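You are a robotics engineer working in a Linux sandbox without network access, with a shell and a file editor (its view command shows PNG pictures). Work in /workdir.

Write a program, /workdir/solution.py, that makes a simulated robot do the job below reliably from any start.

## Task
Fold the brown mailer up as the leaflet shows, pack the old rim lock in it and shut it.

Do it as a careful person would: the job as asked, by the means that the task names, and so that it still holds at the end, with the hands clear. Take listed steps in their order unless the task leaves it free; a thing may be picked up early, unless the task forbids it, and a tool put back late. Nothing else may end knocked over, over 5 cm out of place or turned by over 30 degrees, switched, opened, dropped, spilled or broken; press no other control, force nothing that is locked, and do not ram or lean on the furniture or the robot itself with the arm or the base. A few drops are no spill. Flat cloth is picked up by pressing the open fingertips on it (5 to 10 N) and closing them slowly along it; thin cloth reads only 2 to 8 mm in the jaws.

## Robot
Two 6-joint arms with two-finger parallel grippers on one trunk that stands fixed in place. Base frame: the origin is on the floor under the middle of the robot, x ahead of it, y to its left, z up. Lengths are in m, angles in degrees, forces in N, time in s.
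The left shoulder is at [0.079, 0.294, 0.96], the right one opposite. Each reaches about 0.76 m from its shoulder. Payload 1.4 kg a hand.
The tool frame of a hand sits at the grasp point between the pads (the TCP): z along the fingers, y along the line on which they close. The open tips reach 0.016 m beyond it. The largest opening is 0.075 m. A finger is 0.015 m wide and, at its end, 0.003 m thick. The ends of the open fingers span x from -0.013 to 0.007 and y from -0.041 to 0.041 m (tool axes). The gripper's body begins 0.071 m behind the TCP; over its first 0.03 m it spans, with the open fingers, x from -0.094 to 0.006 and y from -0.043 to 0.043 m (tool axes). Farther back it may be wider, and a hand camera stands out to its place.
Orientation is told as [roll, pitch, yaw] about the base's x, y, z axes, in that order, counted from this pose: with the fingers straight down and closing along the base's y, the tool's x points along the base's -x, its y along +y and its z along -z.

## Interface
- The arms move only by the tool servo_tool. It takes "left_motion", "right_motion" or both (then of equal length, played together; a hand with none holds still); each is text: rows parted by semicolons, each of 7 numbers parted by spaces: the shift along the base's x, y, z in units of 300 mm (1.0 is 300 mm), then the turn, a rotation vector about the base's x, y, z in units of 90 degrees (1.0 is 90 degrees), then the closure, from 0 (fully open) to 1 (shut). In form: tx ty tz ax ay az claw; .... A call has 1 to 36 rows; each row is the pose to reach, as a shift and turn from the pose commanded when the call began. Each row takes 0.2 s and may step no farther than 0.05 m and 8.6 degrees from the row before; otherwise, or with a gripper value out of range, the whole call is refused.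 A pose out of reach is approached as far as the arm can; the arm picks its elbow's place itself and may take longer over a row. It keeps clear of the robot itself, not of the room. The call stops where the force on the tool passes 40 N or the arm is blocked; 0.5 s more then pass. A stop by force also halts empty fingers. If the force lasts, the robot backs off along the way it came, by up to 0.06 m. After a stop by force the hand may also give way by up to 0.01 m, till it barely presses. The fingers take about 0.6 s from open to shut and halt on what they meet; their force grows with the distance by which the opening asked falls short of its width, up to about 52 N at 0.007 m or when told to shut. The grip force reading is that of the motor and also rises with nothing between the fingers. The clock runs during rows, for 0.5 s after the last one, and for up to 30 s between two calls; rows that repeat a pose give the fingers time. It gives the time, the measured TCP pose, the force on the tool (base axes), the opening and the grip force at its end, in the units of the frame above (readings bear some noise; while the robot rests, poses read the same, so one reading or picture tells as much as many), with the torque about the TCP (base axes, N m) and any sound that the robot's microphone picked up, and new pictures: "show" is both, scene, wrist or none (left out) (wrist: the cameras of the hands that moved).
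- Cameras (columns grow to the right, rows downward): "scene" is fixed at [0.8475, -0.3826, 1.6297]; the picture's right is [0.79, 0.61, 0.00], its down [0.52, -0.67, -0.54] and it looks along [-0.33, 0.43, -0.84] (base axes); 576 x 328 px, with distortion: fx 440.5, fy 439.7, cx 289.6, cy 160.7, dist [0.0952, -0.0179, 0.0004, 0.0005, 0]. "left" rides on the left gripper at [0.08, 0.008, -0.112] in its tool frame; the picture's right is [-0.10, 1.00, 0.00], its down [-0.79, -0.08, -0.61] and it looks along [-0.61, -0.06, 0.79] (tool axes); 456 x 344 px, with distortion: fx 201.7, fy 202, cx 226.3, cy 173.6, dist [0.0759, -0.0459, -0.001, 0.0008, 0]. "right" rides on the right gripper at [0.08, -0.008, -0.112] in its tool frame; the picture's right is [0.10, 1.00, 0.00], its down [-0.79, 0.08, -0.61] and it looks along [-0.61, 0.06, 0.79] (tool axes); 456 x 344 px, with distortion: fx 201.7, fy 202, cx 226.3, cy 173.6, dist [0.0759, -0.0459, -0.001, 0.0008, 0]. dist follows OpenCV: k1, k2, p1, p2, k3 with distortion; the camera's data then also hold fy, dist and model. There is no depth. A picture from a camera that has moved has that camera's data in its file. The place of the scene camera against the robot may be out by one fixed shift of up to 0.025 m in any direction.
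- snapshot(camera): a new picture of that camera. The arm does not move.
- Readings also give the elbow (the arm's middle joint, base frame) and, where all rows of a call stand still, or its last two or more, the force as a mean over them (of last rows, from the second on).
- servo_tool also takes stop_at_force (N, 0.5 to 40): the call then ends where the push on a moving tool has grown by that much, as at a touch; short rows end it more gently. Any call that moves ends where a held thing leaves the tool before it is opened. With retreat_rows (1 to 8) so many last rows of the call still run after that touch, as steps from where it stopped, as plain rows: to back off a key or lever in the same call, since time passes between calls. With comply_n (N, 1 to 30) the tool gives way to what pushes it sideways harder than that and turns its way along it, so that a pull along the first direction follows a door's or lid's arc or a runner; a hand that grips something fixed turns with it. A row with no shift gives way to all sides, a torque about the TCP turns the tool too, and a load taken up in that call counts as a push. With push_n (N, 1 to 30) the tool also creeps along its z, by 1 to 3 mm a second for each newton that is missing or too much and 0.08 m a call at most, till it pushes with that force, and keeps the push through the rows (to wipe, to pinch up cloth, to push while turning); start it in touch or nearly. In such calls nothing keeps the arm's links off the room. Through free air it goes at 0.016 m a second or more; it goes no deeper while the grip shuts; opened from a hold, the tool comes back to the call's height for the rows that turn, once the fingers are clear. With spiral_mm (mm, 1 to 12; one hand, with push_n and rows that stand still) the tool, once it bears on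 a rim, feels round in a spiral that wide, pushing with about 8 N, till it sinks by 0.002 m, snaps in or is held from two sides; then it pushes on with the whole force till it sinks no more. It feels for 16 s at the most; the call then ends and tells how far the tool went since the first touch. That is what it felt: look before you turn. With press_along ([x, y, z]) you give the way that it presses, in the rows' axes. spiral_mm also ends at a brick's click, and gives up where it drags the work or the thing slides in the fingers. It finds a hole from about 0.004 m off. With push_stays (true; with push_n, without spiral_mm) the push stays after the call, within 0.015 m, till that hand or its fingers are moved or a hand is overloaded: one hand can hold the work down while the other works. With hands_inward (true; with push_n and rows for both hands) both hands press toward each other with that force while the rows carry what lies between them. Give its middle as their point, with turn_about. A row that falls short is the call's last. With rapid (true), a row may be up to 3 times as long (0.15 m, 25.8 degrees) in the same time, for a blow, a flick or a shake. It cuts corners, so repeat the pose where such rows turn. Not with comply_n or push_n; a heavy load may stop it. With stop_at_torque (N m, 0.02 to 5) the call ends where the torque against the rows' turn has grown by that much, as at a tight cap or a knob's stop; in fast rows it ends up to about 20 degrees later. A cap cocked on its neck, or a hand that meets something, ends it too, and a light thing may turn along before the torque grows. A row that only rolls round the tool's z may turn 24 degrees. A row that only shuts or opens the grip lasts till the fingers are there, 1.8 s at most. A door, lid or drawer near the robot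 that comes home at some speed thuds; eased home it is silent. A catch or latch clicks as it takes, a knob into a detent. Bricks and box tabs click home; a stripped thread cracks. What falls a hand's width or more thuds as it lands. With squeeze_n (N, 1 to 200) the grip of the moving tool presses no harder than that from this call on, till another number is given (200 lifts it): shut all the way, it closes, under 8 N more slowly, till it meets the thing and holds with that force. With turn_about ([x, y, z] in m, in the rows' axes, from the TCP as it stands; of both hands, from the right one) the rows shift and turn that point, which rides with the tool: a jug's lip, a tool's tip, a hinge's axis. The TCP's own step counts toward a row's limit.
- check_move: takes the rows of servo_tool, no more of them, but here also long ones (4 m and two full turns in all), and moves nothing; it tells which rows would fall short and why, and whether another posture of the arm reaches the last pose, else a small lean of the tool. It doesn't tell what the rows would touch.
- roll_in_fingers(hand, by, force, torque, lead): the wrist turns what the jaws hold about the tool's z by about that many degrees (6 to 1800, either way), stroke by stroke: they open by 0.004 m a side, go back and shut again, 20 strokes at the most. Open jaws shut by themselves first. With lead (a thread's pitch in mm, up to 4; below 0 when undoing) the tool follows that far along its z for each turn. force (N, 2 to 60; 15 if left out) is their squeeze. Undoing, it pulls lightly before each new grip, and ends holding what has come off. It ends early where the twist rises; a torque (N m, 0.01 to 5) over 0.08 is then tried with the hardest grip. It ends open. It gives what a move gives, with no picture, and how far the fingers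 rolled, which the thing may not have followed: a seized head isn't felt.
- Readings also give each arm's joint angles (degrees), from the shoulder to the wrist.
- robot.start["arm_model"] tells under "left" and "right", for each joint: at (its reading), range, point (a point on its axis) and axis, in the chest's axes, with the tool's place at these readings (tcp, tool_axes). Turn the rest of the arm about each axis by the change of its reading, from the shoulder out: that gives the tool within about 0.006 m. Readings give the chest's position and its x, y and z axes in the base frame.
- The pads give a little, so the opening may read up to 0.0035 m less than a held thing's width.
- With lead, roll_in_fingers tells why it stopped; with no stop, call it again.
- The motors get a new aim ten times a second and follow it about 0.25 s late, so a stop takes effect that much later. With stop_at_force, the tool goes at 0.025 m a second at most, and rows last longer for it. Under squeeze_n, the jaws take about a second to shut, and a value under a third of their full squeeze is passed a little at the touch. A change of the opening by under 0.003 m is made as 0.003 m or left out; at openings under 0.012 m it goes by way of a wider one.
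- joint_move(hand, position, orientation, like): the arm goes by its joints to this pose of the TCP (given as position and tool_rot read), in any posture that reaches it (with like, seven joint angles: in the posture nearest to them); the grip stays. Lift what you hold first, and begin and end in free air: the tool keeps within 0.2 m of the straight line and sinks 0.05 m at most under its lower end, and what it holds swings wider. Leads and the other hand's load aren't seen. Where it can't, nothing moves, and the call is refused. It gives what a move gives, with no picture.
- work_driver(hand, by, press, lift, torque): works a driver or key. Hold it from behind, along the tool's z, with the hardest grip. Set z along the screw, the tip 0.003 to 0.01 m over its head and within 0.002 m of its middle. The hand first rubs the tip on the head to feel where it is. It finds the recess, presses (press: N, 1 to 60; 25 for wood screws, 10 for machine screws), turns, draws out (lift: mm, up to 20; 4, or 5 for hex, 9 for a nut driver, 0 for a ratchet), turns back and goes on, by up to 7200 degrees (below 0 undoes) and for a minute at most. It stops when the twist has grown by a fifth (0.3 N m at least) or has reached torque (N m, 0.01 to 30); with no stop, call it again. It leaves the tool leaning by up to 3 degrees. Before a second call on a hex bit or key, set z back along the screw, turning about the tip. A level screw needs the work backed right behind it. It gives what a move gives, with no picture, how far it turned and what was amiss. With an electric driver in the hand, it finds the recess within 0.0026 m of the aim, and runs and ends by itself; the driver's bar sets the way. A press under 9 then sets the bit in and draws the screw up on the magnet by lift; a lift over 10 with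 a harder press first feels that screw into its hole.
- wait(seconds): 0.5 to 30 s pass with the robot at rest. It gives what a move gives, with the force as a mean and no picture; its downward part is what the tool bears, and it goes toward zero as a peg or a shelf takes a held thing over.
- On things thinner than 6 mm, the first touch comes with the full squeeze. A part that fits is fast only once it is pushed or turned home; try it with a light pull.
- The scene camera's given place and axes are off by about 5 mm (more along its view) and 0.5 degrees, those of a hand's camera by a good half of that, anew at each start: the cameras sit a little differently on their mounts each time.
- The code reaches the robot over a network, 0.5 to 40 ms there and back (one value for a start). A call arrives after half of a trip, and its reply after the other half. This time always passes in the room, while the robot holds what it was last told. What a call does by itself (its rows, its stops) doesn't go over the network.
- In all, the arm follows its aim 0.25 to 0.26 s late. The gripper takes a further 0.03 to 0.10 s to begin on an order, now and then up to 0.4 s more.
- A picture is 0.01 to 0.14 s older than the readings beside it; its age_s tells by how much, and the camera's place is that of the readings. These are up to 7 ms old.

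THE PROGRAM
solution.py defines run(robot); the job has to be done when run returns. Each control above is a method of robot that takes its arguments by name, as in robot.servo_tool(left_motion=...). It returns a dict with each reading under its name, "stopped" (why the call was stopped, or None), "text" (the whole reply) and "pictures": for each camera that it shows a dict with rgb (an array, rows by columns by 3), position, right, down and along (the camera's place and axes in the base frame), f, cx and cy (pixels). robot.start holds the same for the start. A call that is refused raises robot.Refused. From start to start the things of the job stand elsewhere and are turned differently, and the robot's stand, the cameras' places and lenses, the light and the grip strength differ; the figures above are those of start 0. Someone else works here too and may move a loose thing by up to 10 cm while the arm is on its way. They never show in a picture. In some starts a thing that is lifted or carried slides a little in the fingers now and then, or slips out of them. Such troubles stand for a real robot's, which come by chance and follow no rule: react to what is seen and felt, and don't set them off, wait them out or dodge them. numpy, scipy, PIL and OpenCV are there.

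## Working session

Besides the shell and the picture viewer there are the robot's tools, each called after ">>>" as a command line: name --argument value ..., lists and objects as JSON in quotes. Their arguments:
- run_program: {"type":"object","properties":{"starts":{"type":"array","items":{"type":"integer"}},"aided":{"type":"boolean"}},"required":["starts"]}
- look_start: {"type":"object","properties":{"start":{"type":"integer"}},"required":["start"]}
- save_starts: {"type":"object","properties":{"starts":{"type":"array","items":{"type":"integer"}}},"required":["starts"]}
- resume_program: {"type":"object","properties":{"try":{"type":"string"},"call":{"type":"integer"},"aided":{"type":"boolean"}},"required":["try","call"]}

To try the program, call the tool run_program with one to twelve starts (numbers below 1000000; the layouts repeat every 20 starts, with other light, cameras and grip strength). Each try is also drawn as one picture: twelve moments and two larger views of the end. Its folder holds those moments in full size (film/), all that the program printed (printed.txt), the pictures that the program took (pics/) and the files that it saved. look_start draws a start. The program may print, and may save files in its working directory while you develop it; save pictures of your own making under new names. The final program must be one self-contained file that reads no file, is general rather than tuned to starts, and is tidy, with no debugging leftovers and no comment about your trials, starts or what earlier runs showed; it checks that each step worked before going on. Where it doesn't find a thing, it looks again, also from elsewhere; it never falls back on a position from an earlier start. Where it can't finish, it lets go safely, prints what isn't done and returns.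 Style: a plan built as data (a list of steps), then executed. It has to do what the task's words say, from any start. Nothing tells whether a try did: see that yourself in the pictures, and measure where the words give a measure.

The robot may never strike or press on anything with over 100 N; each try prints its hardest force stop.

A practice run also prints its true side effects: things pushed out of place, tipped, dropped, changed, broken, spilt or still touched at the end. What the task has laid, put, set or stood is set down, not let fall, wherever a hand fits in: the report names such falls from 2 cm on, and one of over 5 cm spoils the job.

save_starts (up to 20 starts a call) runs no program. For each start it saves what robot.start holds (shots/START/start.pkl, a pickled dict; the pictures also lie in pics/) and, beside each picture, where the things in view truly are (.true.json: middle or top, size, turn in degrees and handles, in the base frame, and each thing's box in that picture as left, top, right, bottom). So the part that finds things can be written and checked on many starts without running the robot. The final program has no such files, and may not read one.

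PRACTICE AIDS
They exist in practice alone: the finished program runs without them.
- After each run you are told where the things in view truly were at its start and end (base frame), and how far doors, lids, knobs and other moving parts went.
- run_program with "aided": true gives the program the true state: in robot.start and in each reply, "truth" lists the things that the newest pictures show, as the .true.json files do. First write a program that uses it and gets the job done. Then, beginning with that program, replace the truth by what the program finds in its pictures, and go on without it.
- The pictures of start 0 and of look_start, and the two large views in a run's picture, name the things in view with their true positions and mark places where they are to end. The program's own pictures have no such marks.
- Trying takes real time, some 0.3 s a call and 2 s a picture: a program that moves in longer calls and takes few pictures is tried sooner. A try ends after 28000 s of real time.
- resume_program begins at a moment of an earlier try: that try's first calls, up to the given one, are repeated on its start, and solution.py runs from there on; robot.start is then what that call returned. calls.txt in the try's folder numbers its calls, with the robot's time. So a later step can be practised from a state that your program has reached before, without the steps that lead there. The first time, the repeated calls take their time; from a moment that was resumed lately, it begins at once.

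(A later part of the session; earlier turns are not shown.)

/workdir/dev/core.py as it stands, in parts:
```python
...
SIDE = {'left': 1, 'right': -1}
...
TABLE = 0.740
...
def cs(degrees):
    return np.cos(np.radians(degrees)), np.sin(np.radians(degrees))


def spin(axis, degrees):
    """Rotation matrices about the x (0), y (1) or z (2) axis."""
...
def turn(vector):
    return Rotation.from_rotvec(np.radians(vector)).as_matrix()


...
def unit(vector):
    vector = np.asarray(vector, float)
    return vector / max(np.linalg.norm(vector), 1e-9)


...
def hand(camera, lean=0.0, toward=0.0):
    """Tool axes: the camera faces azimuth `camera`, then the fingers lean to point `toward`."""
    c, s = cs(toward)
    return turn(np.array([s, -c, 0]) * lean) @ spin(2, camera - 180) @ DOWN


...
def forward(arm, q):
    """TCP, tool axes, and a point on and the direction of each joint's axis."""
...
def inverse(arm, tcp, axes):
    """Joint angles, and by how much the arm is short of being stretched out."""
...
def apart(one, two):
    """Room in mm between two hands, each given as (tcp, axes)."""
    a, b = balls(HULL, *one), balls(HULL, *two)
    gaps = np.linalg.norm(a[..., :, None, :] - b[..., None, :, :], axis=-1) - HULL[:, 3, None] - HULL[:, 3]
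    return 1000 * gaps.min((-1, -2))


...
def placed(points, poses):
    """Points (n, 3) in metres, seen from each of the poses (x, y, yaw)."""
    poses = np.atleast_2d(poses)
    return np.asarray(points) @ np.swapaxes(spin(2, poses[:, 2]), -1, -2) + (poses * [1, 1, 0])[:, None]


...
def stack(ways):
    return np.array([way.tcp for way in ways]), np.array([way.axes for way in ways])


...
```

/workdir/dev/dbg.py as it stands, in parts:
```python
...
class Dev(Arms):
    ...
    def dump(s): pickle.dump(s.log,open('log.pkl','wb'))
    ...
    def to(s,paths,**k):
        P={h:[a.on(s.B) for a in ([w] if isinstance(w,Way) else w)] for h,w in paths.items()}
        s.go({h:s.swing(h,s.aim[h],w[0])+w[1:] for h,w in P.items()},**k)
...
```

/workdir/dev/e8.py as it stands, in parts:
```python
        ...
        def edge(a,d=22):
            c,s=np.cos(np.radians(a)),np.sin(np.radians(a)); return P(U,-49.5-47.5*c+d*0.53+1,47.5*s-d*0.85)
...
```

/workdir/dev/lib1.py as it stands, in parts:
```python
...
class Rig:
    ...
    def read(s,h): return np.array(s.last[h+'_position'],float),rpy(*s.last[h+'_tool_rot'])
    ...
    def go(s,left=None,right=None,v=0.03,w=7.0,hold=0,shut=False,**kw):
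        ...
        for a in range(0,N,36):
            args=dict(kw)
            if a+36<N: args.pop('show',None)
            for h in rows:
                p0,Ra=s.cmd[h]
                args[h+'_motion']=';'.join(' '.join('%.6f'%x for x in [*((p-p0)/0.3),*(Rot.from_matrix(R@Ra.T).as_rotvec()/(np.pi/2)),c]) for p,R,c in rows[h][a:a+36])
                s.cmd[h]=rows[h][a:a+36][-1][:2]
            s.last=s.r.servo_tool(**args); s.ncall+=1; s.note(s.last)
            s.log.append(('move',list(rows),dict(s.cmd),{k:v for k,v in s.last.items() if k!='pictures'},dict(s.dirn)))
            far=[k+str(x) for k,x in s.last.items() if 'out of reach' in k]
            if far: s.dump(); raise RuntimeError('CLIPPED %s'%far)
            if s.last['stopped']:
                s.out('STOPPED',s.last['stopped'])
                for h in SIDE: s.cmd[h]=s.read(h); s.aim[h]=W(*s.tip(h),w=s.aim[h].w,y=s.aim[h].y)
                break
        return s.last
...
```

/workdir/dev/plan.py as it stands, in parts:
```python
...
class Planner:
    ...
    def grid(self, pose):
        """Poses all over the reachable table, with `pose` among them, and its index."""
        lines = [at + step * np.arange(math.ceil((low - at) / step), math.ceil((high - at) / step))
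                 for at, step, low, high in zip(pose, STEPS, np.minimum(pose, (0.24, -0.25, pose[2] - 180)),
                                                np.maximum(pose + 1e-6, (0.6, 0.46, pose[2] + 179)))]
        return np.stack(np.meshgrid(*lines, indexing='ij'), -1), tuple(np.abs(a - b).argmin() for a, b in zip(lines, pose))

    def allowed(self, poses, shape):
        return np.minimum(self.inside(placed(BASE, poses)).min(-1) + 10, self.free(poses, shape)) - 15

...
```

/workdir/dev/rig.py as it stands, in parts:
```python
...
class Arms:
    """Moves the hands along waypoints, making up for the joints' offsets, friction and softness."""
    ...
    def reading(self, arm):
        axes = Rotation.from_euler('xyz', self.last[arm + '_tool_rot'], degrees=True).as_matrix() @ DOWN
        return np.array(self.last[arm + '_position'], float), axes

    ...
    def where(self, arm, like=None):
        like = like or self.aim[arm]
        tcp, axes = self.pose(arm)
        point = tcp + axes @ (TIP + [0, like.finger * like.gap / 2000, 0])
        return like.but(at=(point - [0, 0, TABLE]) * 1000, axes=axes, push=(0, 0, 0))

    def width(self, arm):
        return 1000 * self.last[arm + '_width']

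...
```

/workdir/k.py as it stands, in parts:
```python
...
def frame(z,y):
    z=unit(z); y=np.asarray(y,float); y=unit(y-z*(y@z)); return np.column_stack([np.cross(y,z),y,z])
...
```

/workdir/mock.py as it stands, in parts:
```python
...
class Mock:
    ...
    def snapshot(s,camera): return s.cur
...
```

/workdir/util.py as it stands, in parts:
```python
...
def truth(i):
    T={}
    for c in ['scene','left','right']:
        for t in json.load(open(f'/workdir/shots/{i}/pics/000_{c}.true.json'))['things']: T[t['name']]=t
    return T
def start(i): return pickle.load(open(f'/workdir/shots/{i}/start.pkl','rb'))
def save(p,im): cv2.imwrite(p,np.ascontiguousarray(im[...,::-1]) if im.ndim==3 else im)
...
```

View /workdir/v/a.png

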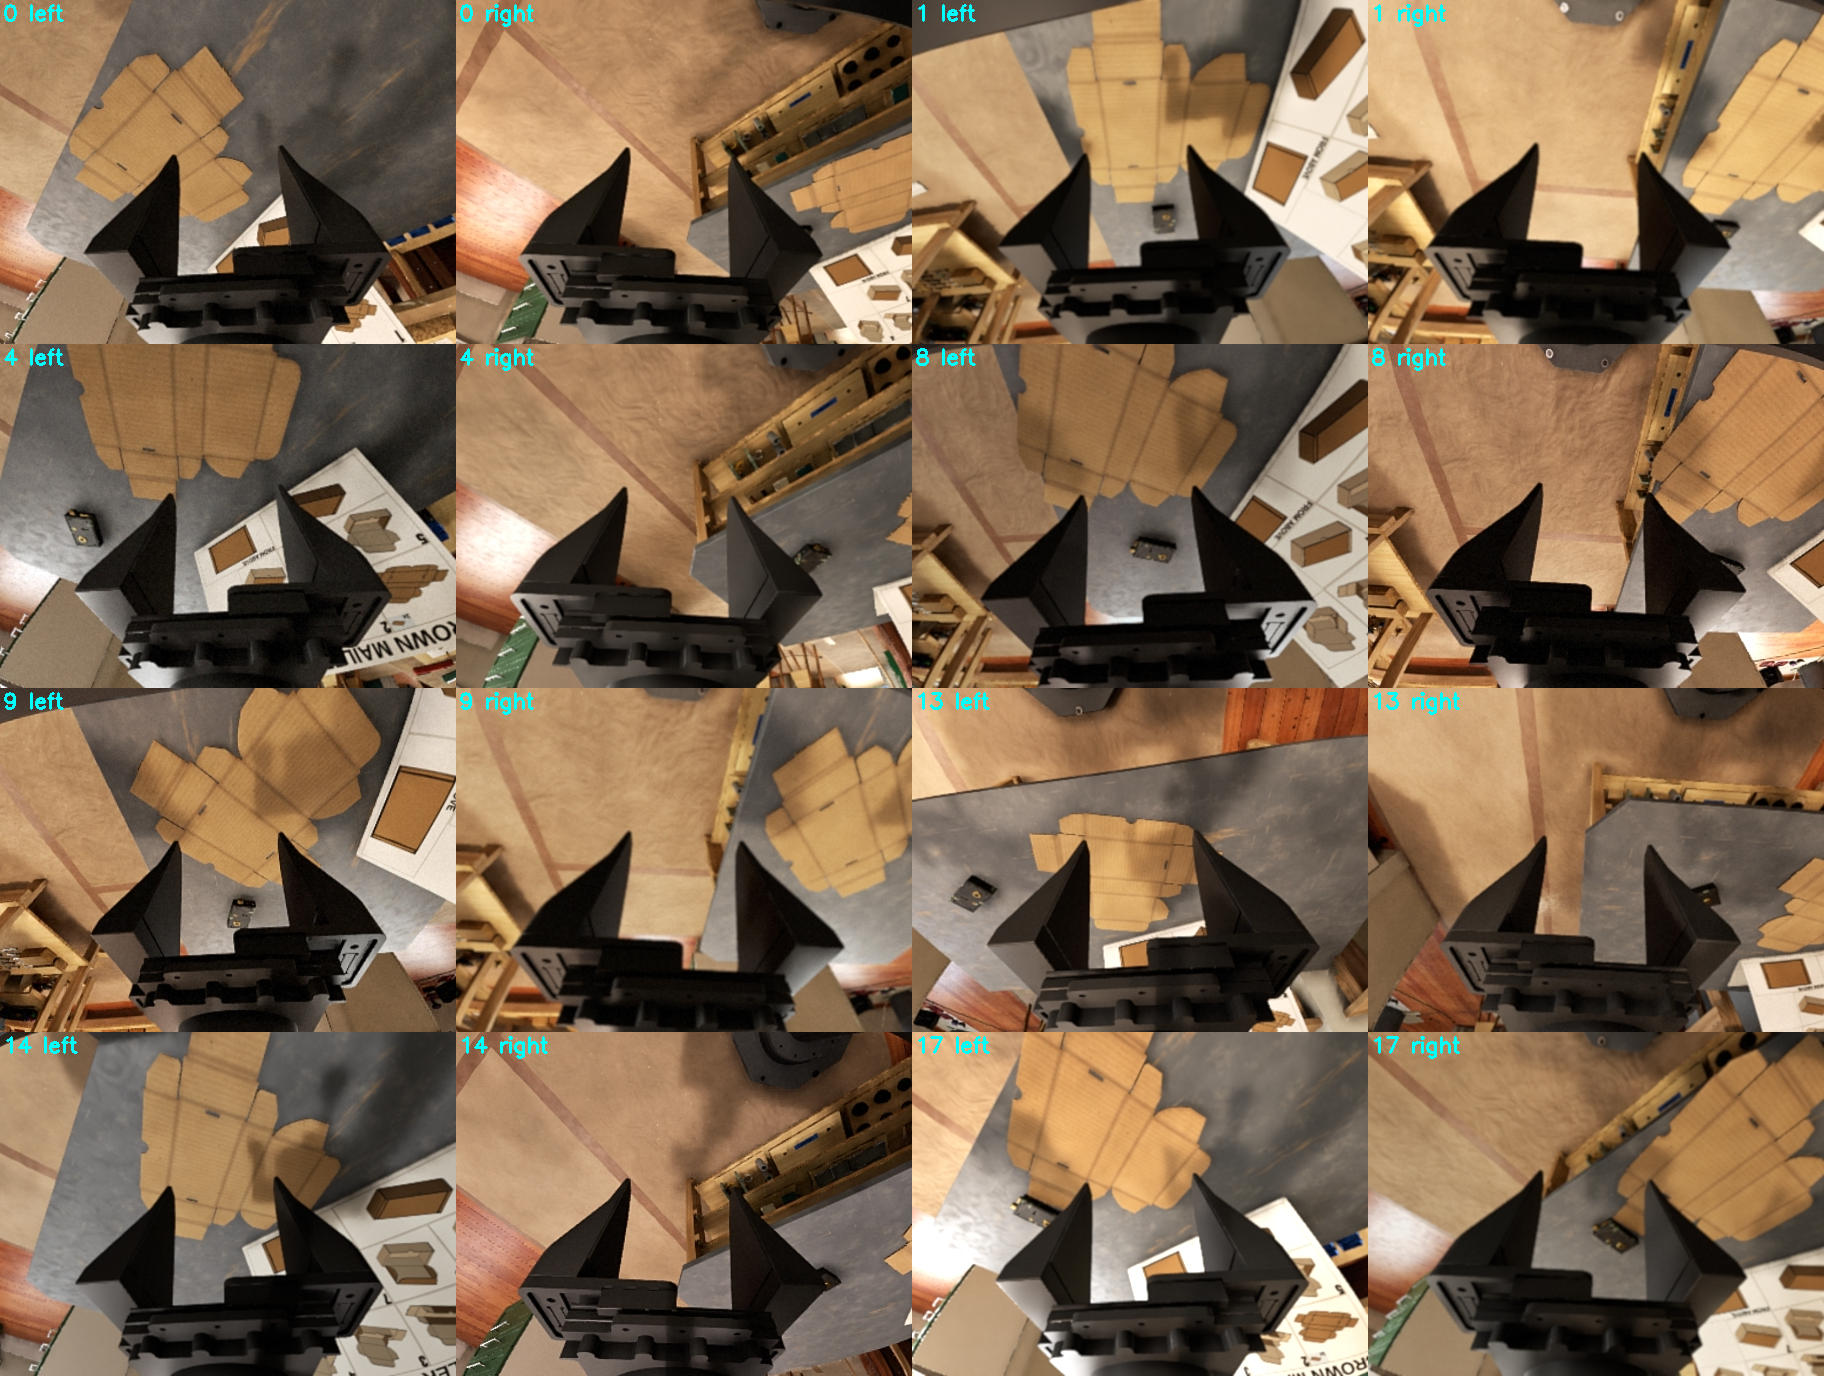

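```bash
cd /workdir; mkdir -p old; cp -r dev old/dev1; mkdir -p src; cp dev/core.py dev/rig.py dev/plan.py dev/moves.py src/; cat > src/card.py <<'E'


# ---------------------------------------------------------------- the things, in mm: u along the mailer, v toward its lid

CARD = 2.9
FRONT, BACK, END = -49.5, 49.5, 88.2
HALVES = {'left': -1, 'right': 1}


def both(*half):
    return list(half) + [(-u, v) for u, v in half[::-1]]


def blank():
    """Each panel's parent, a point on its crease, the crease's direction, and its outline when flat."""
    panels = {
        'base': (None, (0, BACK), (-1, 0), both((END, FRONT), (END, BACK))),
        'front': ('base', (0, FRONT), (-1, 0), both((85, FRONT), (85, -97), (10, -97), (7, -90), (2, -87))),
        'back': ('base', (0, BACK), (1, 0), both((85, BACK), (85, 97.6))),
        'lid': ('back', (0, 97.6), (1, 0), both((77, 97.6), (77, 193.1))),
        'tuck': ('lid', (0, 193.1), (1, 0), both((73, 193.1), (73, 216), (70, 226), (63, 233), (53, 236))),
    }
    ear = [(85, 52.5), (127, 52.5), (131, 56), (131, 80), (106, 95), (85, 96.5)]
    for half, s in HALVES.items():
        for name, parent, u, corners in (
                ('front ear', 'front', 85, [(u, -v) for u, v in ear]),
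                ('back ear', 'back', 85, ear),
                ('outer', 'base', END, [(END, -50.5), (136.4, -50.5), (136.4, 50.5), (END, 50.5)]),
                ('top', half + ' outer', 136.4, [(136.4, -47), (143, -47), (143, 47), (136.4, 47)]),
                ('inner', half + ' top', 143, [(143, -46.5), (190, -44.5), (190, -9), (193, -8), (193, 8), (190, 9),
                                               (190, 44.5), (143, 46.5)]),
                ('wing', 'lid', 77, [(77, 100), (86, 101.5), (96, 110), (106, 124), (116, 142), (116, 173), (77, 187)])):
            panels[f'{half} {name}'] = (parent, (s * u, 0), (0, -s), [(s * a, b) for a, b in corners])
    return panels


LOCK_SIZE, LEAFLET_SIZE = (0.105, 0.056, 0.02), (0.42, 0.193, 0.265)
LOCK = {'bottom': (None, (0, 0), (1, 0), both((52, -28), (52, 28))),
        'side': ('bottom', (0, 28), (1, 0), both((52, 28), (52, 46))),
        'top': ('side', (0, 46), (1, 0), both((52, 46), (52, 102)))}
LEAFLET = {'face': (None, (0, -96), (1, 0), both((210, -96), (210, 186)))}


def rim(corners, step):
    """For points along an outline: the point, and 1 mm from it along the outline, outward and off the panel."""
    corners = np.column_stack([corners, np.zeros(len(corners))])
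    sense, points = np.sign(cv2.contourArea(corners[:, :2].astype(np.float32), oriented=True)), []
    for a, b in zip(corners, np.roll(corners, -1, 0)):
        count, along = round(math.dist(a, b) / step), unit(b - a)
        points += [a + (b - a) * (k + 0.5) / count + [(0, 0, 0), along, sense * np.cross(along, (0, 0, 1)), (0, 0, 1)]
                   for k in range(count)]
    return np.array(points)


def spread(corners, step):
    """Points over a panel and along its outline, about `step` apart."""
    corners = np.array(corners, np.float32)
    ranges = [np.arange(low + step / 2, high, step) for low, high in zip(corners.min(0), corners.max(0))]
    points = [p for p in itertools.product(*ranges) if cv2.pointPolygonTest(corners, p, False) > 0]
    for a, b in zip(corners, np.roll(corners, -1, 0)):
        points += list(np.linspace(a, b, 1 + int(math.dist(a, b) / step), endpoint=False))
    return np.column_stack([points, np.zeros(len(points))])


class Thing:
    """Flat panels joined by creases. Its state is x and y in mm, the yaw, and the angle of each crease."""

    def __init__(self, panels, **angles):
        self.panels, self.slot = panels, {name: k + 3 for k, name in enumerate(panels)}
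        self.state = np.array([0, 0, 0] + [angles.get(name, 0) for name in panels], float)
        self.rims, self.dots, self.faces = ([make(panel[3], step) for panel in panels.values()]
                                            for make, step in ((rim, 8), (spread, 30), (spread, 999)))

    def __getitem__(self, name):
        return self.state[self.slot[name]]

    def __setitem__(self, name, angle):
        self.state[self.slot[name]] = angle

    @property
    def pose(self):
        return self.state[:3] / (1000, 1000, 1)

    @pose.setter
    def pose(self, pose):
        self.state[:3] = np.multiply(pose, (1000, 1000, 1))

    def parts(self, points, state):
        """Points given panel by panel on the flat, as they lie in the base frame in this state."""
        turns = turn([np.multiply((*panel[2], 0), angle) for panel, angle in zip(self.panels.values(), state[3:])])
        frames, parts = {None: (spin(2, state[2]), np.array([*state[:2], 1000 * TABLE + CARD / 2]))}, []
        for (name, (parent, point, _, _)), own, some in zip(self.panels.items(), turns, points):
            (m, shift), point = frames[parent], np.array([*point, 0.0])
            m, shift = frames[name] = m @ own, shift + m @ (point - own @ point)
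            parts.append((some @ m.T + shift) / 1000)
        return parts

    def cloud(self):
        return np.concatenate(self.parts(self.dots, self.state))

    def pairs(self, inset, every=1):
        """Points just inside and just outside of each edge, in the thing's own frame."""
        points = np.concatenate(self.parts(self.rims, np.r_[0, 0, 0, self.state[3:]]))[::every]
        return points[:, :1] + (points[:, 2:3] - points[:, :1]) * [[-inset], [inset]]
E
cat > src/eye.py <<'E'


# ---------------------------------------------------------------- seeing

CAMERAS = ('left', 'right', 'scene')
ERRORS = {'hand': [0.6, 0.6, 0.6, 2, 2.5, 3, 3, 3, 3, 0.35, 0.35, 0.35], 'scene': [1] * 6 + [15] * 3 + [0.6] * 3}
PLAY = {'hand': [0.08, 0.12, 0.12, 0.4, 0.35, 0.35] + [0.4] * 3 + [0.05] * 3, 'scene': [1] * 6 + [0.3] * 3 + [0.02] * 3}


def lattice(*ranges, count=4):
    return np.array(list(itertools.product(*(np.linspace(low, high, count) for low, high in ranges)))) / 1000


def solids(arm, tcp, axes, gap):
    """Clouds of points whose hulls cover an arm: its links first, then its hand."""
    joints = forward(arm, inverse(arm, tcp, axes)[0])[2]
    links = [(joints[k:k + 2, None] + lattice(*[(-42, 42)] * 3, count=2)).reshape(-1, 3) for k in range(4)]
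    parts = [lattice((-94, 8), (-62, 62), (-101, -69)), lattice((-85, 0), (-40, 40), (-215, -101))]
    parts += [np.vstack([lattice((-7, 8), (gap / 2 - 1, gap / 2 + 4), (17, 17)),
                         lattice((-94, 8), (gap / 2 - 1, gap / 2 + 27), (-71, -71))]) * (1, s, 1) for s in (1, -1)]
    return links + [tcp + part @ axes.T for part in [lattice((0, 110), (-22, 22), (-145, -97))] + parts]


def sample(layer, pixels, outside=np.nan):
    flat = np.nan_to_num(pixels, nan=-9).astype(np.float32).reshape(-1, 2)
    rows = np.vstack([flat, np.zeros((-len(flat) % 1000, 2), np.float32)]).reshape(-1, 1000, 2)
    return cv2.remap(layer, rows, None, cv2.INTER_LINEAR, borderValue=outside).ravel()[:len(flat)].reshape(pixels.shape[:-1])


def axes_of(picture):
    return Rotation.from_matrix(np.column_stack([picture['right'], picture['down'], picture['along']])).as_matrix()


class View:
    """One picture, where its camera stood, and what its pixels look like."""

    def __init__(self, camera, picture, mount, errors):
        self.camera, self.picture, self.mount = camera, picture, mount
        self.kind, self.play = 'hand' if mount else 'scene', np.zeros(12)
        if mount:
            tool = axes_of(picture) @ mount[1].T
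            self.joints = inverse(camera, picture['position'] - tool @ mount[0], tool)[0]
        self.stand = self.corrected(errors)
        rgb = cv2.GaussianBlur(picture['rgb'].astype(np.float32), (0, 0), 0.7)
        red, blue, self.light = rgb[..., 0], rgb[..., 2], rgb.max(-1)
        brown = (red - blue) / (red + blue + 30)
        cast = np.median(np.append(brown[(self.light > 70) & (brown < 0.17)], 0.06))
        self.warm = red * (1 - cast) - blue * (1 + cast)
        self.brown = np.clip((self.warm / (red + blue + 30) - 0.05) / 0.12, 0, 1)
        self.hidden = np.zeros(red.shape, np.uint8)

    def corrected(self, errors):
        """The camera's place and axes, given the errors of the arm's six joints and of the camera's mount."""
        errors, place, axes = errors + self.play, np.array(self.picture['position']), axes_of(self.picture)
        if self.mount:
            tcp, tool = forward(self.camera, self.joints + errors[:6])[:2]
            place, axes = tcp + tool @ self.mount[0], tool @ self.mount[1]
        return place + axes @ errors[6:9] / 1000, axes @ turn(errors[9:])

    def project(self, points, stand=None):
        place, axes = stand or self.stand
        lens, local = self.picture, (points - place) @ axes
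        flat = local[..., :2] / np.where(local[..., 2:] > 0.015, local[..., 2:], np.nan)
        (x, y), (k1, k2, p1, p2, k3) = np.moveaxis(flat, -1, 0), lens['dist']
        r = np.minimum(x * x + y * y, 2.2)
        scale = 1 + r * (k1 + r * (k2 + r * k3)) + 2 * (p1 * y + p2 * x)
        return np.stack([lens['f'] * (x * scale + p2 * r) + lens['cx'], lens['fy'] * (y * scale + p1 * r) + lens['cy']], -1)

    def hulls(self, clouds):
        mask = np.zeros_like(self.hidden)
        for pixels in map(self.project, clouds):
            pixels = np.clip(pixels[np.isfinite(pixels[:, 0])], -9999, 9999)
            if len(pixels) > 2:
                cv2.fillConvexPoly(mask, cv2.convexHull(pixels.round().astype(np.int32)), 1)
        return mask

    def outline(self, faces):
        mask = np.zeros_like(self.hidden)
        for pixels in map(self.project, faces):
            if np.isfinite(pixels).all():
                cv2.fillPoly(mask, [(16 * np.clip(pixels, -9999, 9999)).round().astype(np.int32)], 1, shift=4)
        return mask

    def layer(self, look):
        """How much each pixel looks 'brown', 'grey', 'dark' or 'white', from 0 to 1; not a number where hidden."""
        usual = np.median(np.append(self.light[(self.brown < 0.3) & (self.hidden == 0) & (self.light > 60)], 110))
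        shade = np.log(np.maximum(self.light, 1) / usual)
        layers = {'brown': self.brown, 'grey': 1 - self.brown, 'dark': -shade / 0.9,
                  'white': (shade + 0.3) / 0.8 * (1 - self.brown)}
        return np.where(self.hidden, np.nan, np.clip(layers[look], 0, 1)).astype(np.float32)

    def silhouette(self, rims, faces):
        """The edge points that should show against the background: their indices, pixels and outward normals."""
        at, along, out, off = np.moveaxis(self.project(rims), 1, 0)
        normal = (along - at)[:, ::-1] * (1, -1)
        normal /= np.linalg.norm(normal, axis=1, keepdims=True) + 1e-9
        normal *= np.sign(((out - at) * normal).sum(1, keepdims=True))
        at = at + normal * np.abs(((off - at) * normal).sum(1, keepdims=True)) * CARD / 2
        probes = at[:, None] + normal[:, None] * [[-3], [2], [4]]
        covered, hidden = (sample(mask.astype(np.float32), probes, 1) for mask in (self.outline(faces), self.hidden))
        shown = np.flatnonzero((covered[:, 1:].max(1) < 0.3) & (covered[:, 0] > 0.5) & (hidden.max(1) < 0.1))
        return shown, at[shown], normal[shown]

    def shift(self, at, normal, most=36):
        """The shift in pixels that lays these edge points best onto the card's outline."""
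        steps, layer = np.arange(-most, most + 1, 3), self.layer('brown')
        shifts = np.stack(np.meshgrid(steps, steps), -1).reshape(-1, 1, 2)
        contrast = sample(layer, at + shifts - 4 * normal) - sample(layer, at + shifts + 4 * normal)
        return shifts[np.argmax(np.nansum(contrast, 1) - 0.02 * np.abs(shifts).sum((1, 2)))]

    def edges(self, at, normal, reach):
        """How far along each normal the card ends, in pixels; not a number where it is not seen to."""
        steps = np.arange(-reach - 2.5, reach + 2.6, 0.5)
        line = at[:, None] + normal[:, None] * steps[:, None]
        warm, brown, steps = sample(self.warm, line), sample(self.layer('brown'), line), steps[5:-5]
        drop = np.nan_to_num(np.maximum(warm[:, 3:-7] - warm[:, 7:-3], 0) * (brown[:, :-10] - brown[:, 10:] > 0.55))
        peak = steps[np.argmax(drop * (1 - 0.5 * (steps / reach) ** 2), 1)]
        weight = drop ** 3 * (np.abs(steps - peak[:, None]) < 1.6)
        return np.where(weight.any(1), weight @ steps / (weight.sum(1) + 1e-9), np.nan)


def contrast(layers, pairs, poses):
    """For each pose, by how much the inner points of the pairs stand out from the outer ones, on average."""
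    total, count = np.zeros(len(poses)), np.zeros(len(poses))
    for (view, layer), first in itertools.product(layers, range(0, len(poses), 2000)):
        some = slice(first, first + 2000)
        values = sample(layer, view.project(placed(pairs.reshape(-1, 3), poses[some])))
        steps = values[:, ::2] - values[:, 1::2]
        total[some] += np.nansum(steps, 1)
        count[some] += np.isfinite(steps).sum(1)
    return total / (count + len(pairs) / 2)


def search(views, look, thing, centre, spans, step, allowed=None):
    """The pose within `spans` of `centre` where a thing's outline fits the pictures best, and how well."""
    layers, size = [(view, view.layer(look)) for view in views], np.abs(thing.pairs(0)[..., :2]).max()
    steps = np.array([step, step, np.degrees(1.3 * step / size)])
    while True:
        lines = [np.linspace(-span, span, 2 * math.ceil(span / one) + 1) for span, one in zip(spans, steps)]
        poses = centre + np.stack(np.meshgrid(*lines), -1).reshape(-1, 3)
        poses = poses[allowed(poses)] if allowed and allowed(poses).any() else poses
        scores = contrast(layers, thing.pairs(max(900 * steps[0], 4), 3 if len(poses) > 3000 else 1), poses)
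        centre, spans, steps = poses[scores.argmax()], 1.2 * steps, steps / 2.5
        if steps[0] < 0.0008:
            return centre, scores.max()


def table_edge(views, near):
    """The table's edge between the robot and a point on the table, as its inward normal and its offset."""
    layers, angle, gap = [(view, view.layer('grey')) for view in views], np.degrees(np.arctan2(near[1], near[0])), 0.13
    for turns, gaps, inset in ((80, 0.17, 0.012), (5, 0.016, 0.005), (1, 0.004, 0.003)):
        angles, gaps = (a.ravel() for a in np.meshgrid(angle + turns * np.linspace(-1, 1, 41), gap + gaps * np.linspace(-1, 1, 29)))
        pairs = np.array([[(s * inset, along, TABLE) for s in (1, -1)] for along in np.linspace(-0.3, 0.35, 60)])
        best = contrast(layers, pairs, np.column_stack([near[:2] - gaps[:, None] * np.transpose(cs(angles)), angles])).argmax()
        angle, gap = angles[best], gaps[best]
    return np.array([*cs(angle), near[:2] @ cs(angle) - gap])


class Eyes:
    """Takes pictures and fits the mailer to them, along with the errors of the arms and of the cameras."""

    def __init__(self, arms):
        self.arms, self.errors, self.mounts = arms, np.zeros((3, 12)), {}
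        self.sureness = np.diag(np.ravel([ERRORS['hand'], ERRORS['hand'], ERRORS['scene']]) ** -2.0)
        for arm in SIDE:
            (tcp, axes), picture = arms.reading(arm), arms.robot.start['pictures'][arm]
            self.mounts[arm] = axes.T @ (picture['position'] - tcp), axes.T @ axes_of(picture)

    def view(self, camera, picture=None):
        picture = picture or self.arms.robot.snapshot(camera=camera)['pictures'][camera]
        view = View(camera, picture, self.mounts.get(camera), self.errors[CAMERAS.index(camera)])
        clouds = [lattice((-60, 155), (-430, 430), (803, 857), count=6)]
        for arm in SIDE:
            if arm != camera:
                clouds += solids(arm, *self.arms.pose(arm), self.arms.width(arm))
            else:
                tool = view.stand[1] @ view.mount[1].T
                clouds += solids(arm, view.stand[0] - tool @ view.mount[0], tool, self.arms.width(arm))[5:]
        view.hidden = cv2.dilate(view.hulls(clouds), np.ones((9, 9), np.uint8))
        return view

    def fit(self, views, thing, doubt, reaches=(12, 9, 6, 4, 3, 3), rough=(), learn=False):
        """Refines the thing's state, each part by about its `doubt`. Tells how much of the outline each view shows."""
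        size, prior = len(thing.state), np.r_[thing.state, self.errors.ravel(), np.zeros(12 * len(views))]
        sureness = np.diag(np.r_[doubt, np.ones(36), np.ravel([PLAY[view.kind] for view in views])] ** -2.0)
        sureness[size:size + 36, size:size + 36] = self.sureness
        guess = prior + np.r_[np.zeros(size + 36), np.ravel([view.play for view in views])]
        for reach in reaches:
            rows = self.linearise(views, thing, guess, reach, rough if reach == reaches[0] else ())
            slopes, misses = (np.concatenate(parts) for parts in zip(*rows))
            slopes, misses, step = slopes[np.isfinite(misses)], misses[np.isfinite(misses)], np.zeros(len(guess))
            for scale in (reach, reach / 2, reach / 4, reach / 4):
                weighted = slopes.T / (1 + ((misses - slopes @ step) / scale) ** 2) / max(reach / 2.5, 1.5) ** 2
                total = weighted @ slopes + sureness
                step = np.linalg.solve(total, weighted @ misses + sureness @ (prior - guess))
            guess = guess + step
        thing.state = guess[:size]
        if learn:
            self.errors = guess[size:size + 36].reshape(3, 12)
            self.sureness = np.linalg.inv(np.linalg.inv(total)[size:size + 36, size:size + 36])
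            self.arms.offset.update(zip(SIDE, self.errors[:2, :6]))
        return np.array([((np.abs(misses - slopes @ step) < 1.5).sum(), len(misses)) for slopes, misses in rows])

    def linearise(self, views, thing, guess, reach, rough):
        """For each view: how its edge points move with each unknown, and how far they are from the card's edge."""
        size, rows = len(thing.state), []
        rims, faces = np.concatenate(thing.parts(thing.rims, guess[:size])), thing.parts(thing.faces, guess[:size])
        centres = [some[:, 0] for some in thing.rims]
        nudged = np.array([np.concatenate(thing.parts(centres, guess[:size] + nudge)) for nudge in 0.1 * np.eye(size)])
        for k, view in enumerate(views):
            shared, own = size + 12 * CAMERAS.index(view.camera), size + 36 + 12 * k
            errors, view.play = guess[shared:shared + 12], guess[own:own + 12]
            view.stand = view.corrected(errors)
            shown, at, normal = view.silhouette(rims, faces)
            slopes, misses = np.zeros((len(shown), len(guess))), np.zeros(0)
            if len(shown):
                moved = [*view.project(nudged[:, shown])] + [view.project(rims[shown, 0], view.corrected(errors + nudge))
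                                                            for nudge in 0.1 * np.eye(12)]
                moved = np.nan_to_num(((moved - view.project(rims[shown, 0])) * normal).sum(-1).T) / 0.1
                slopes[:, :size] = moved[:, :size]
                slopes[:, shared:shared + 12] = slopes[:, own:own + 12] = moved[:, size:]
                shift = view.shift(at, normal) if view in rough else np.zeros(2)
                misses = view.edges(at + shift, normal, reach) + (normal * shift).sum(1)
            rows.append((slopes, misses))
        return rows
E
cat > lib.py <<'E'
import util,time
from util import truth,start,save,grid
for f in ('core','rig','card','eye','plan','moves'): exec(open('/workdir/src/%s.py'%f).read())
class R:
    def __init__(s,st): s.start=st
def draw(view,things=(),edge=None,cols=((0,255,0),(0,255,255),(255,0,255))):
    im=view.picture['rgb'].copy(); im[view.hidden>0]=im[view.hidden>0]*[.5,.5,.5]+[0,0,60]
    for t,c in zip(things,cols):
        for f in t.parts(t.faces,t.state):
            p=view.project(f)
            if np.isfinite(p).all(): cv2.polylines(im,[(16*p.clip(-9999,9999)).astype(np.int32)],True,c,1,cv2.LINE_AA,4)
    if edge is not None:
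        P=np.array([[*(edge[:2]*edge[2]+t*np.array([-edge[1],edge[0]])),TABLE] for t in np.arange(-.8,.8,.02)])
        for p in view.project(P):
            if np.isfinite(p).all() and abs(p).max()<999: cv2.circle(im,tuple(p.round().astype(int).tolist()),1,(255,0,0),-1)
    return im
E
cat > u1.py <<'E'
from lib import *
import sys
ims=[]; OUT={}
for i in range(20):
    st=start(i); T=truth(i); arms=Arms(R(st)); eyes=Eyes(arms); V=[eyes.view(c,st['pictures'][c]) for c in CAMERAS]; t=time.time()
    m=Thing(blank()); m.pose,sc=search(V,'brown',m,(.42,.1,0),(.26,.42,175),.025); p0=m.pose; t1=time.time()
    q=eyes.fit(V,m,np.r_[30,30,8,np.full(17,.01)],rough=V,learn=True); t2=time.time()
    e=table_edge(V,m.pose); ins=lambda P:P[:,:2]@e[:2]-e[2]
    lf=Thing(LEAFLET,face=70); ya=np.degrees(np.arctan2(e[1],e[0]))-90; lf.pose,s2=search(V,'white',lf,(*(m.pose[:2]+.35*e[:2]),ya),(.35,.35,45),.025,lambda P:ins(P)>.2); t3=time.time()
    lk=Thing(LOCK,side=90,top=90); lk.pose,s3=search(V,'dark',lk,(.5,.05,0),(.33,.55,85),.012,lambda P:(ins(P)>.02)&(ins(P)<.55)); t4=time.time()
    d=lambda th,n,w=360:'%4.0f %4.0f %3.0f'%(*(1000*(th[:2]-T[n]['centre'][:2])),(th[2]-T[n]['yaw']+w/2)%w-w/2) if n in T else '   -    -   -'
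    print('%2d'%i,d(p0,'brown mailer'),'%.2f |'%sc,d(m.pose,'brown mailer'),q.ravel(),'| edge %.1f %.3f'%(ya,e[2]),'| leaf',d(lf.pose,'mailer leaflet'),'%.2f %.3f %.0f'%(s2,ins(lf.pose[None])[0],lf.pose[2]-ya),'| lock',d(lk.pose,'old rim lock',180),'%.2f'%s3,'t %.0f %.1f %.0f %.0f'%(t1-t,t2-t1,t3-t2,t4-t3))
    OUT[i]=(e,lf.pose); ims.append([draw(v,(m,lk,lf),e) for v in V])
pickle.dump(OUT,open('layouts.pkl','wb')); pickle.dump(ims,open('/tmp/ims.pkl','wb'))
save('v/a.png',grid([cv2.resize(a[2],None,fx=.8,fy=.8,interpolation=cv2.INTER_AREA) for a in ims],4))
E
python u1.py
```

```text
 0   -7    8  -3 0.08 |   10   -2   0 [130 139  87  87 166 168] | edge -45.1 0.228 | leaf    -    -   - 0.29 0.526 15 | lock   19   11  -2 0.15 t 3 0.2 0 0
 1    3   -9   4 0.09 |    4    0   0 [120 122  75  75 163 168] | edge -0.4 0.173 | leaf    -    -   - 0.29 0.489 -4 | lock    2   -2   1 0.21 t 3 0.2 0 0
 2  -10  -11   0 0.08 |   -1   -0  -0 [107 109  70  71 140 141] | edge -0.4 0.123 | leaf    3   51  -1 0.21 0.571 -7 | lock    7   -2   1 0.14 t 3 0.1 0 0
 3    3    2  -3 0.07 |    3   -1   0 [125 127  99 100 131 145] | edge -45.7 0.126 | leaf    -    -   - 0.36 0.553 2 | lock  193  -41  58 0.22 t 3 0.2 0 0
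 4  -11    5  -3 0.09 |   -1   -4   0 [ 96  97  22  24 124 128] | edge -45.6 0.121 | leaf    -    -   - 0.31 0.538 -6 | lock -145  476 -39 0.15 t 3 0.2 0 0
 5   -8    4  -1 0.07 |    4   -0   0 [ 90  92  52  52 125 140] | edge -45.5 0.128 | leaf    -    -   - 0.37 0.543 0 | lock   10    2  -1 0.17 t 3 0.2 0 0
 6   -4    7   1 0.10 |   11    3  -0 [114 120  75  76 154 162] | edge -45.7 0.236 | leaf    -    -   - 0.22 0.454 10 | lock   15    6  -4 0.17 t 3 0.2 0 0
 7    0   -5   2 0.12 |    2    2   0 [142 144  72  73 164 166] | edge -45.3 0.126 | leaf    4    3   0 0.39 0.493 14 | lock   -1    3  -1 0.22 t 3 0.2 0 0
 8  -18   13  -1 0.06 |   -5    1  -0 [ 74 103  57  71 113 136] | edge -0.3 0.169 | leaf    -    -   - 0.30 0.498 -17 | lock  -19    2  33 0.13 t 3 0.1 0 0
 9   -6   -6   1 0.11 |   12    0  -1 [120 122 113 115 158 162] | edge -0.4 0.121 | leaf    -    -   - 0.28 0.531 -1 | lock   15   -5   2 0.20 t 3 0.1 0 0
10    4   15   1 0.05 |   -9    0   0 [115 117  17  17 159 165] | edge -46.8 0.123 | leaf    -    -   - 0.29 0.503 6 | lock  -10   -2  -0 0.20 t 3 0.1 0 0
11  -15  -11   1 0.05 |   -4   -1   1 [134 137 115 118 110 116] | edge -45.1 0.168 | leaf    -    -   - 0.24 0.550 4 | lock   -8    3   3 0.13 t 3 0.1 0 0
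12   -8    6   1 0.05 |   -7   -7   0 [ 92  95   3  34 113 116] | edge -45.7 0.118 | leaf   13   45   0 0.18 0.557 13 | lock -104  316  71 0.08 t 4 0.1 0 0
13    8    0   1 0.10 |   -7    7   1 [ 93  93  67  68 158 166] | edge -89.2 0.319 | leaf    -    -   - 0.27 0.510 15 | lock   -4    9   1 0.21 t 3 0.1 0 0
14    3   -1   2 0.10 |    4   -2   0 [115 119  25  25  69  78] | edge -45.3 0.224 | leaf    -    -   - 0.19 0.545 -10 | lock    2   -2  -1 0.19 t 3 0.1 0 0
15   -5    2  -2 0.08 |    0   -4   0 [ 82  88  69  69 122 124] | edge 0.4 0.112 | leaf    -    -   - 0.25 0.571 -18 | lock -260  223 -43 0.23 t 3 0.1 0 0
16  -12   18  -1 0.05 |  -13   -2  -1 [ 99 120  11  13 108 138] | edge -45.7 0.215 | leaf    -    -   - 0.16 0.549 16 | lock  -16   -1   2 0.15 t 3 0.2 0 0
17  -20    8  -6 0.08 |    1   -3  -0 [102 111  88 111  55  67] | edge -46.9 0.225 | leaf    -    -   - 0.34 0.562 -4 | lock    4    8   4 0.19 t 3 0.1 0 0
18   -2    1   3 0.08 |    2    2   1 [109 131  75  85  87  91] | edge -45.3 0.127 | leaf    -    -   - 0.47 0.492 4 | lock -166  668 -79 0.24 t 3 0.1 0 0
19   14  -14  -1 0.05 |   -6   -4   0 [111 111  78  78  84  86] | edge -45.5 0.117 | leaf    -    -   - 0.43 0.526 -14 | lock  -11   -1   1 0.22 t 3 0.1 0 0
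```

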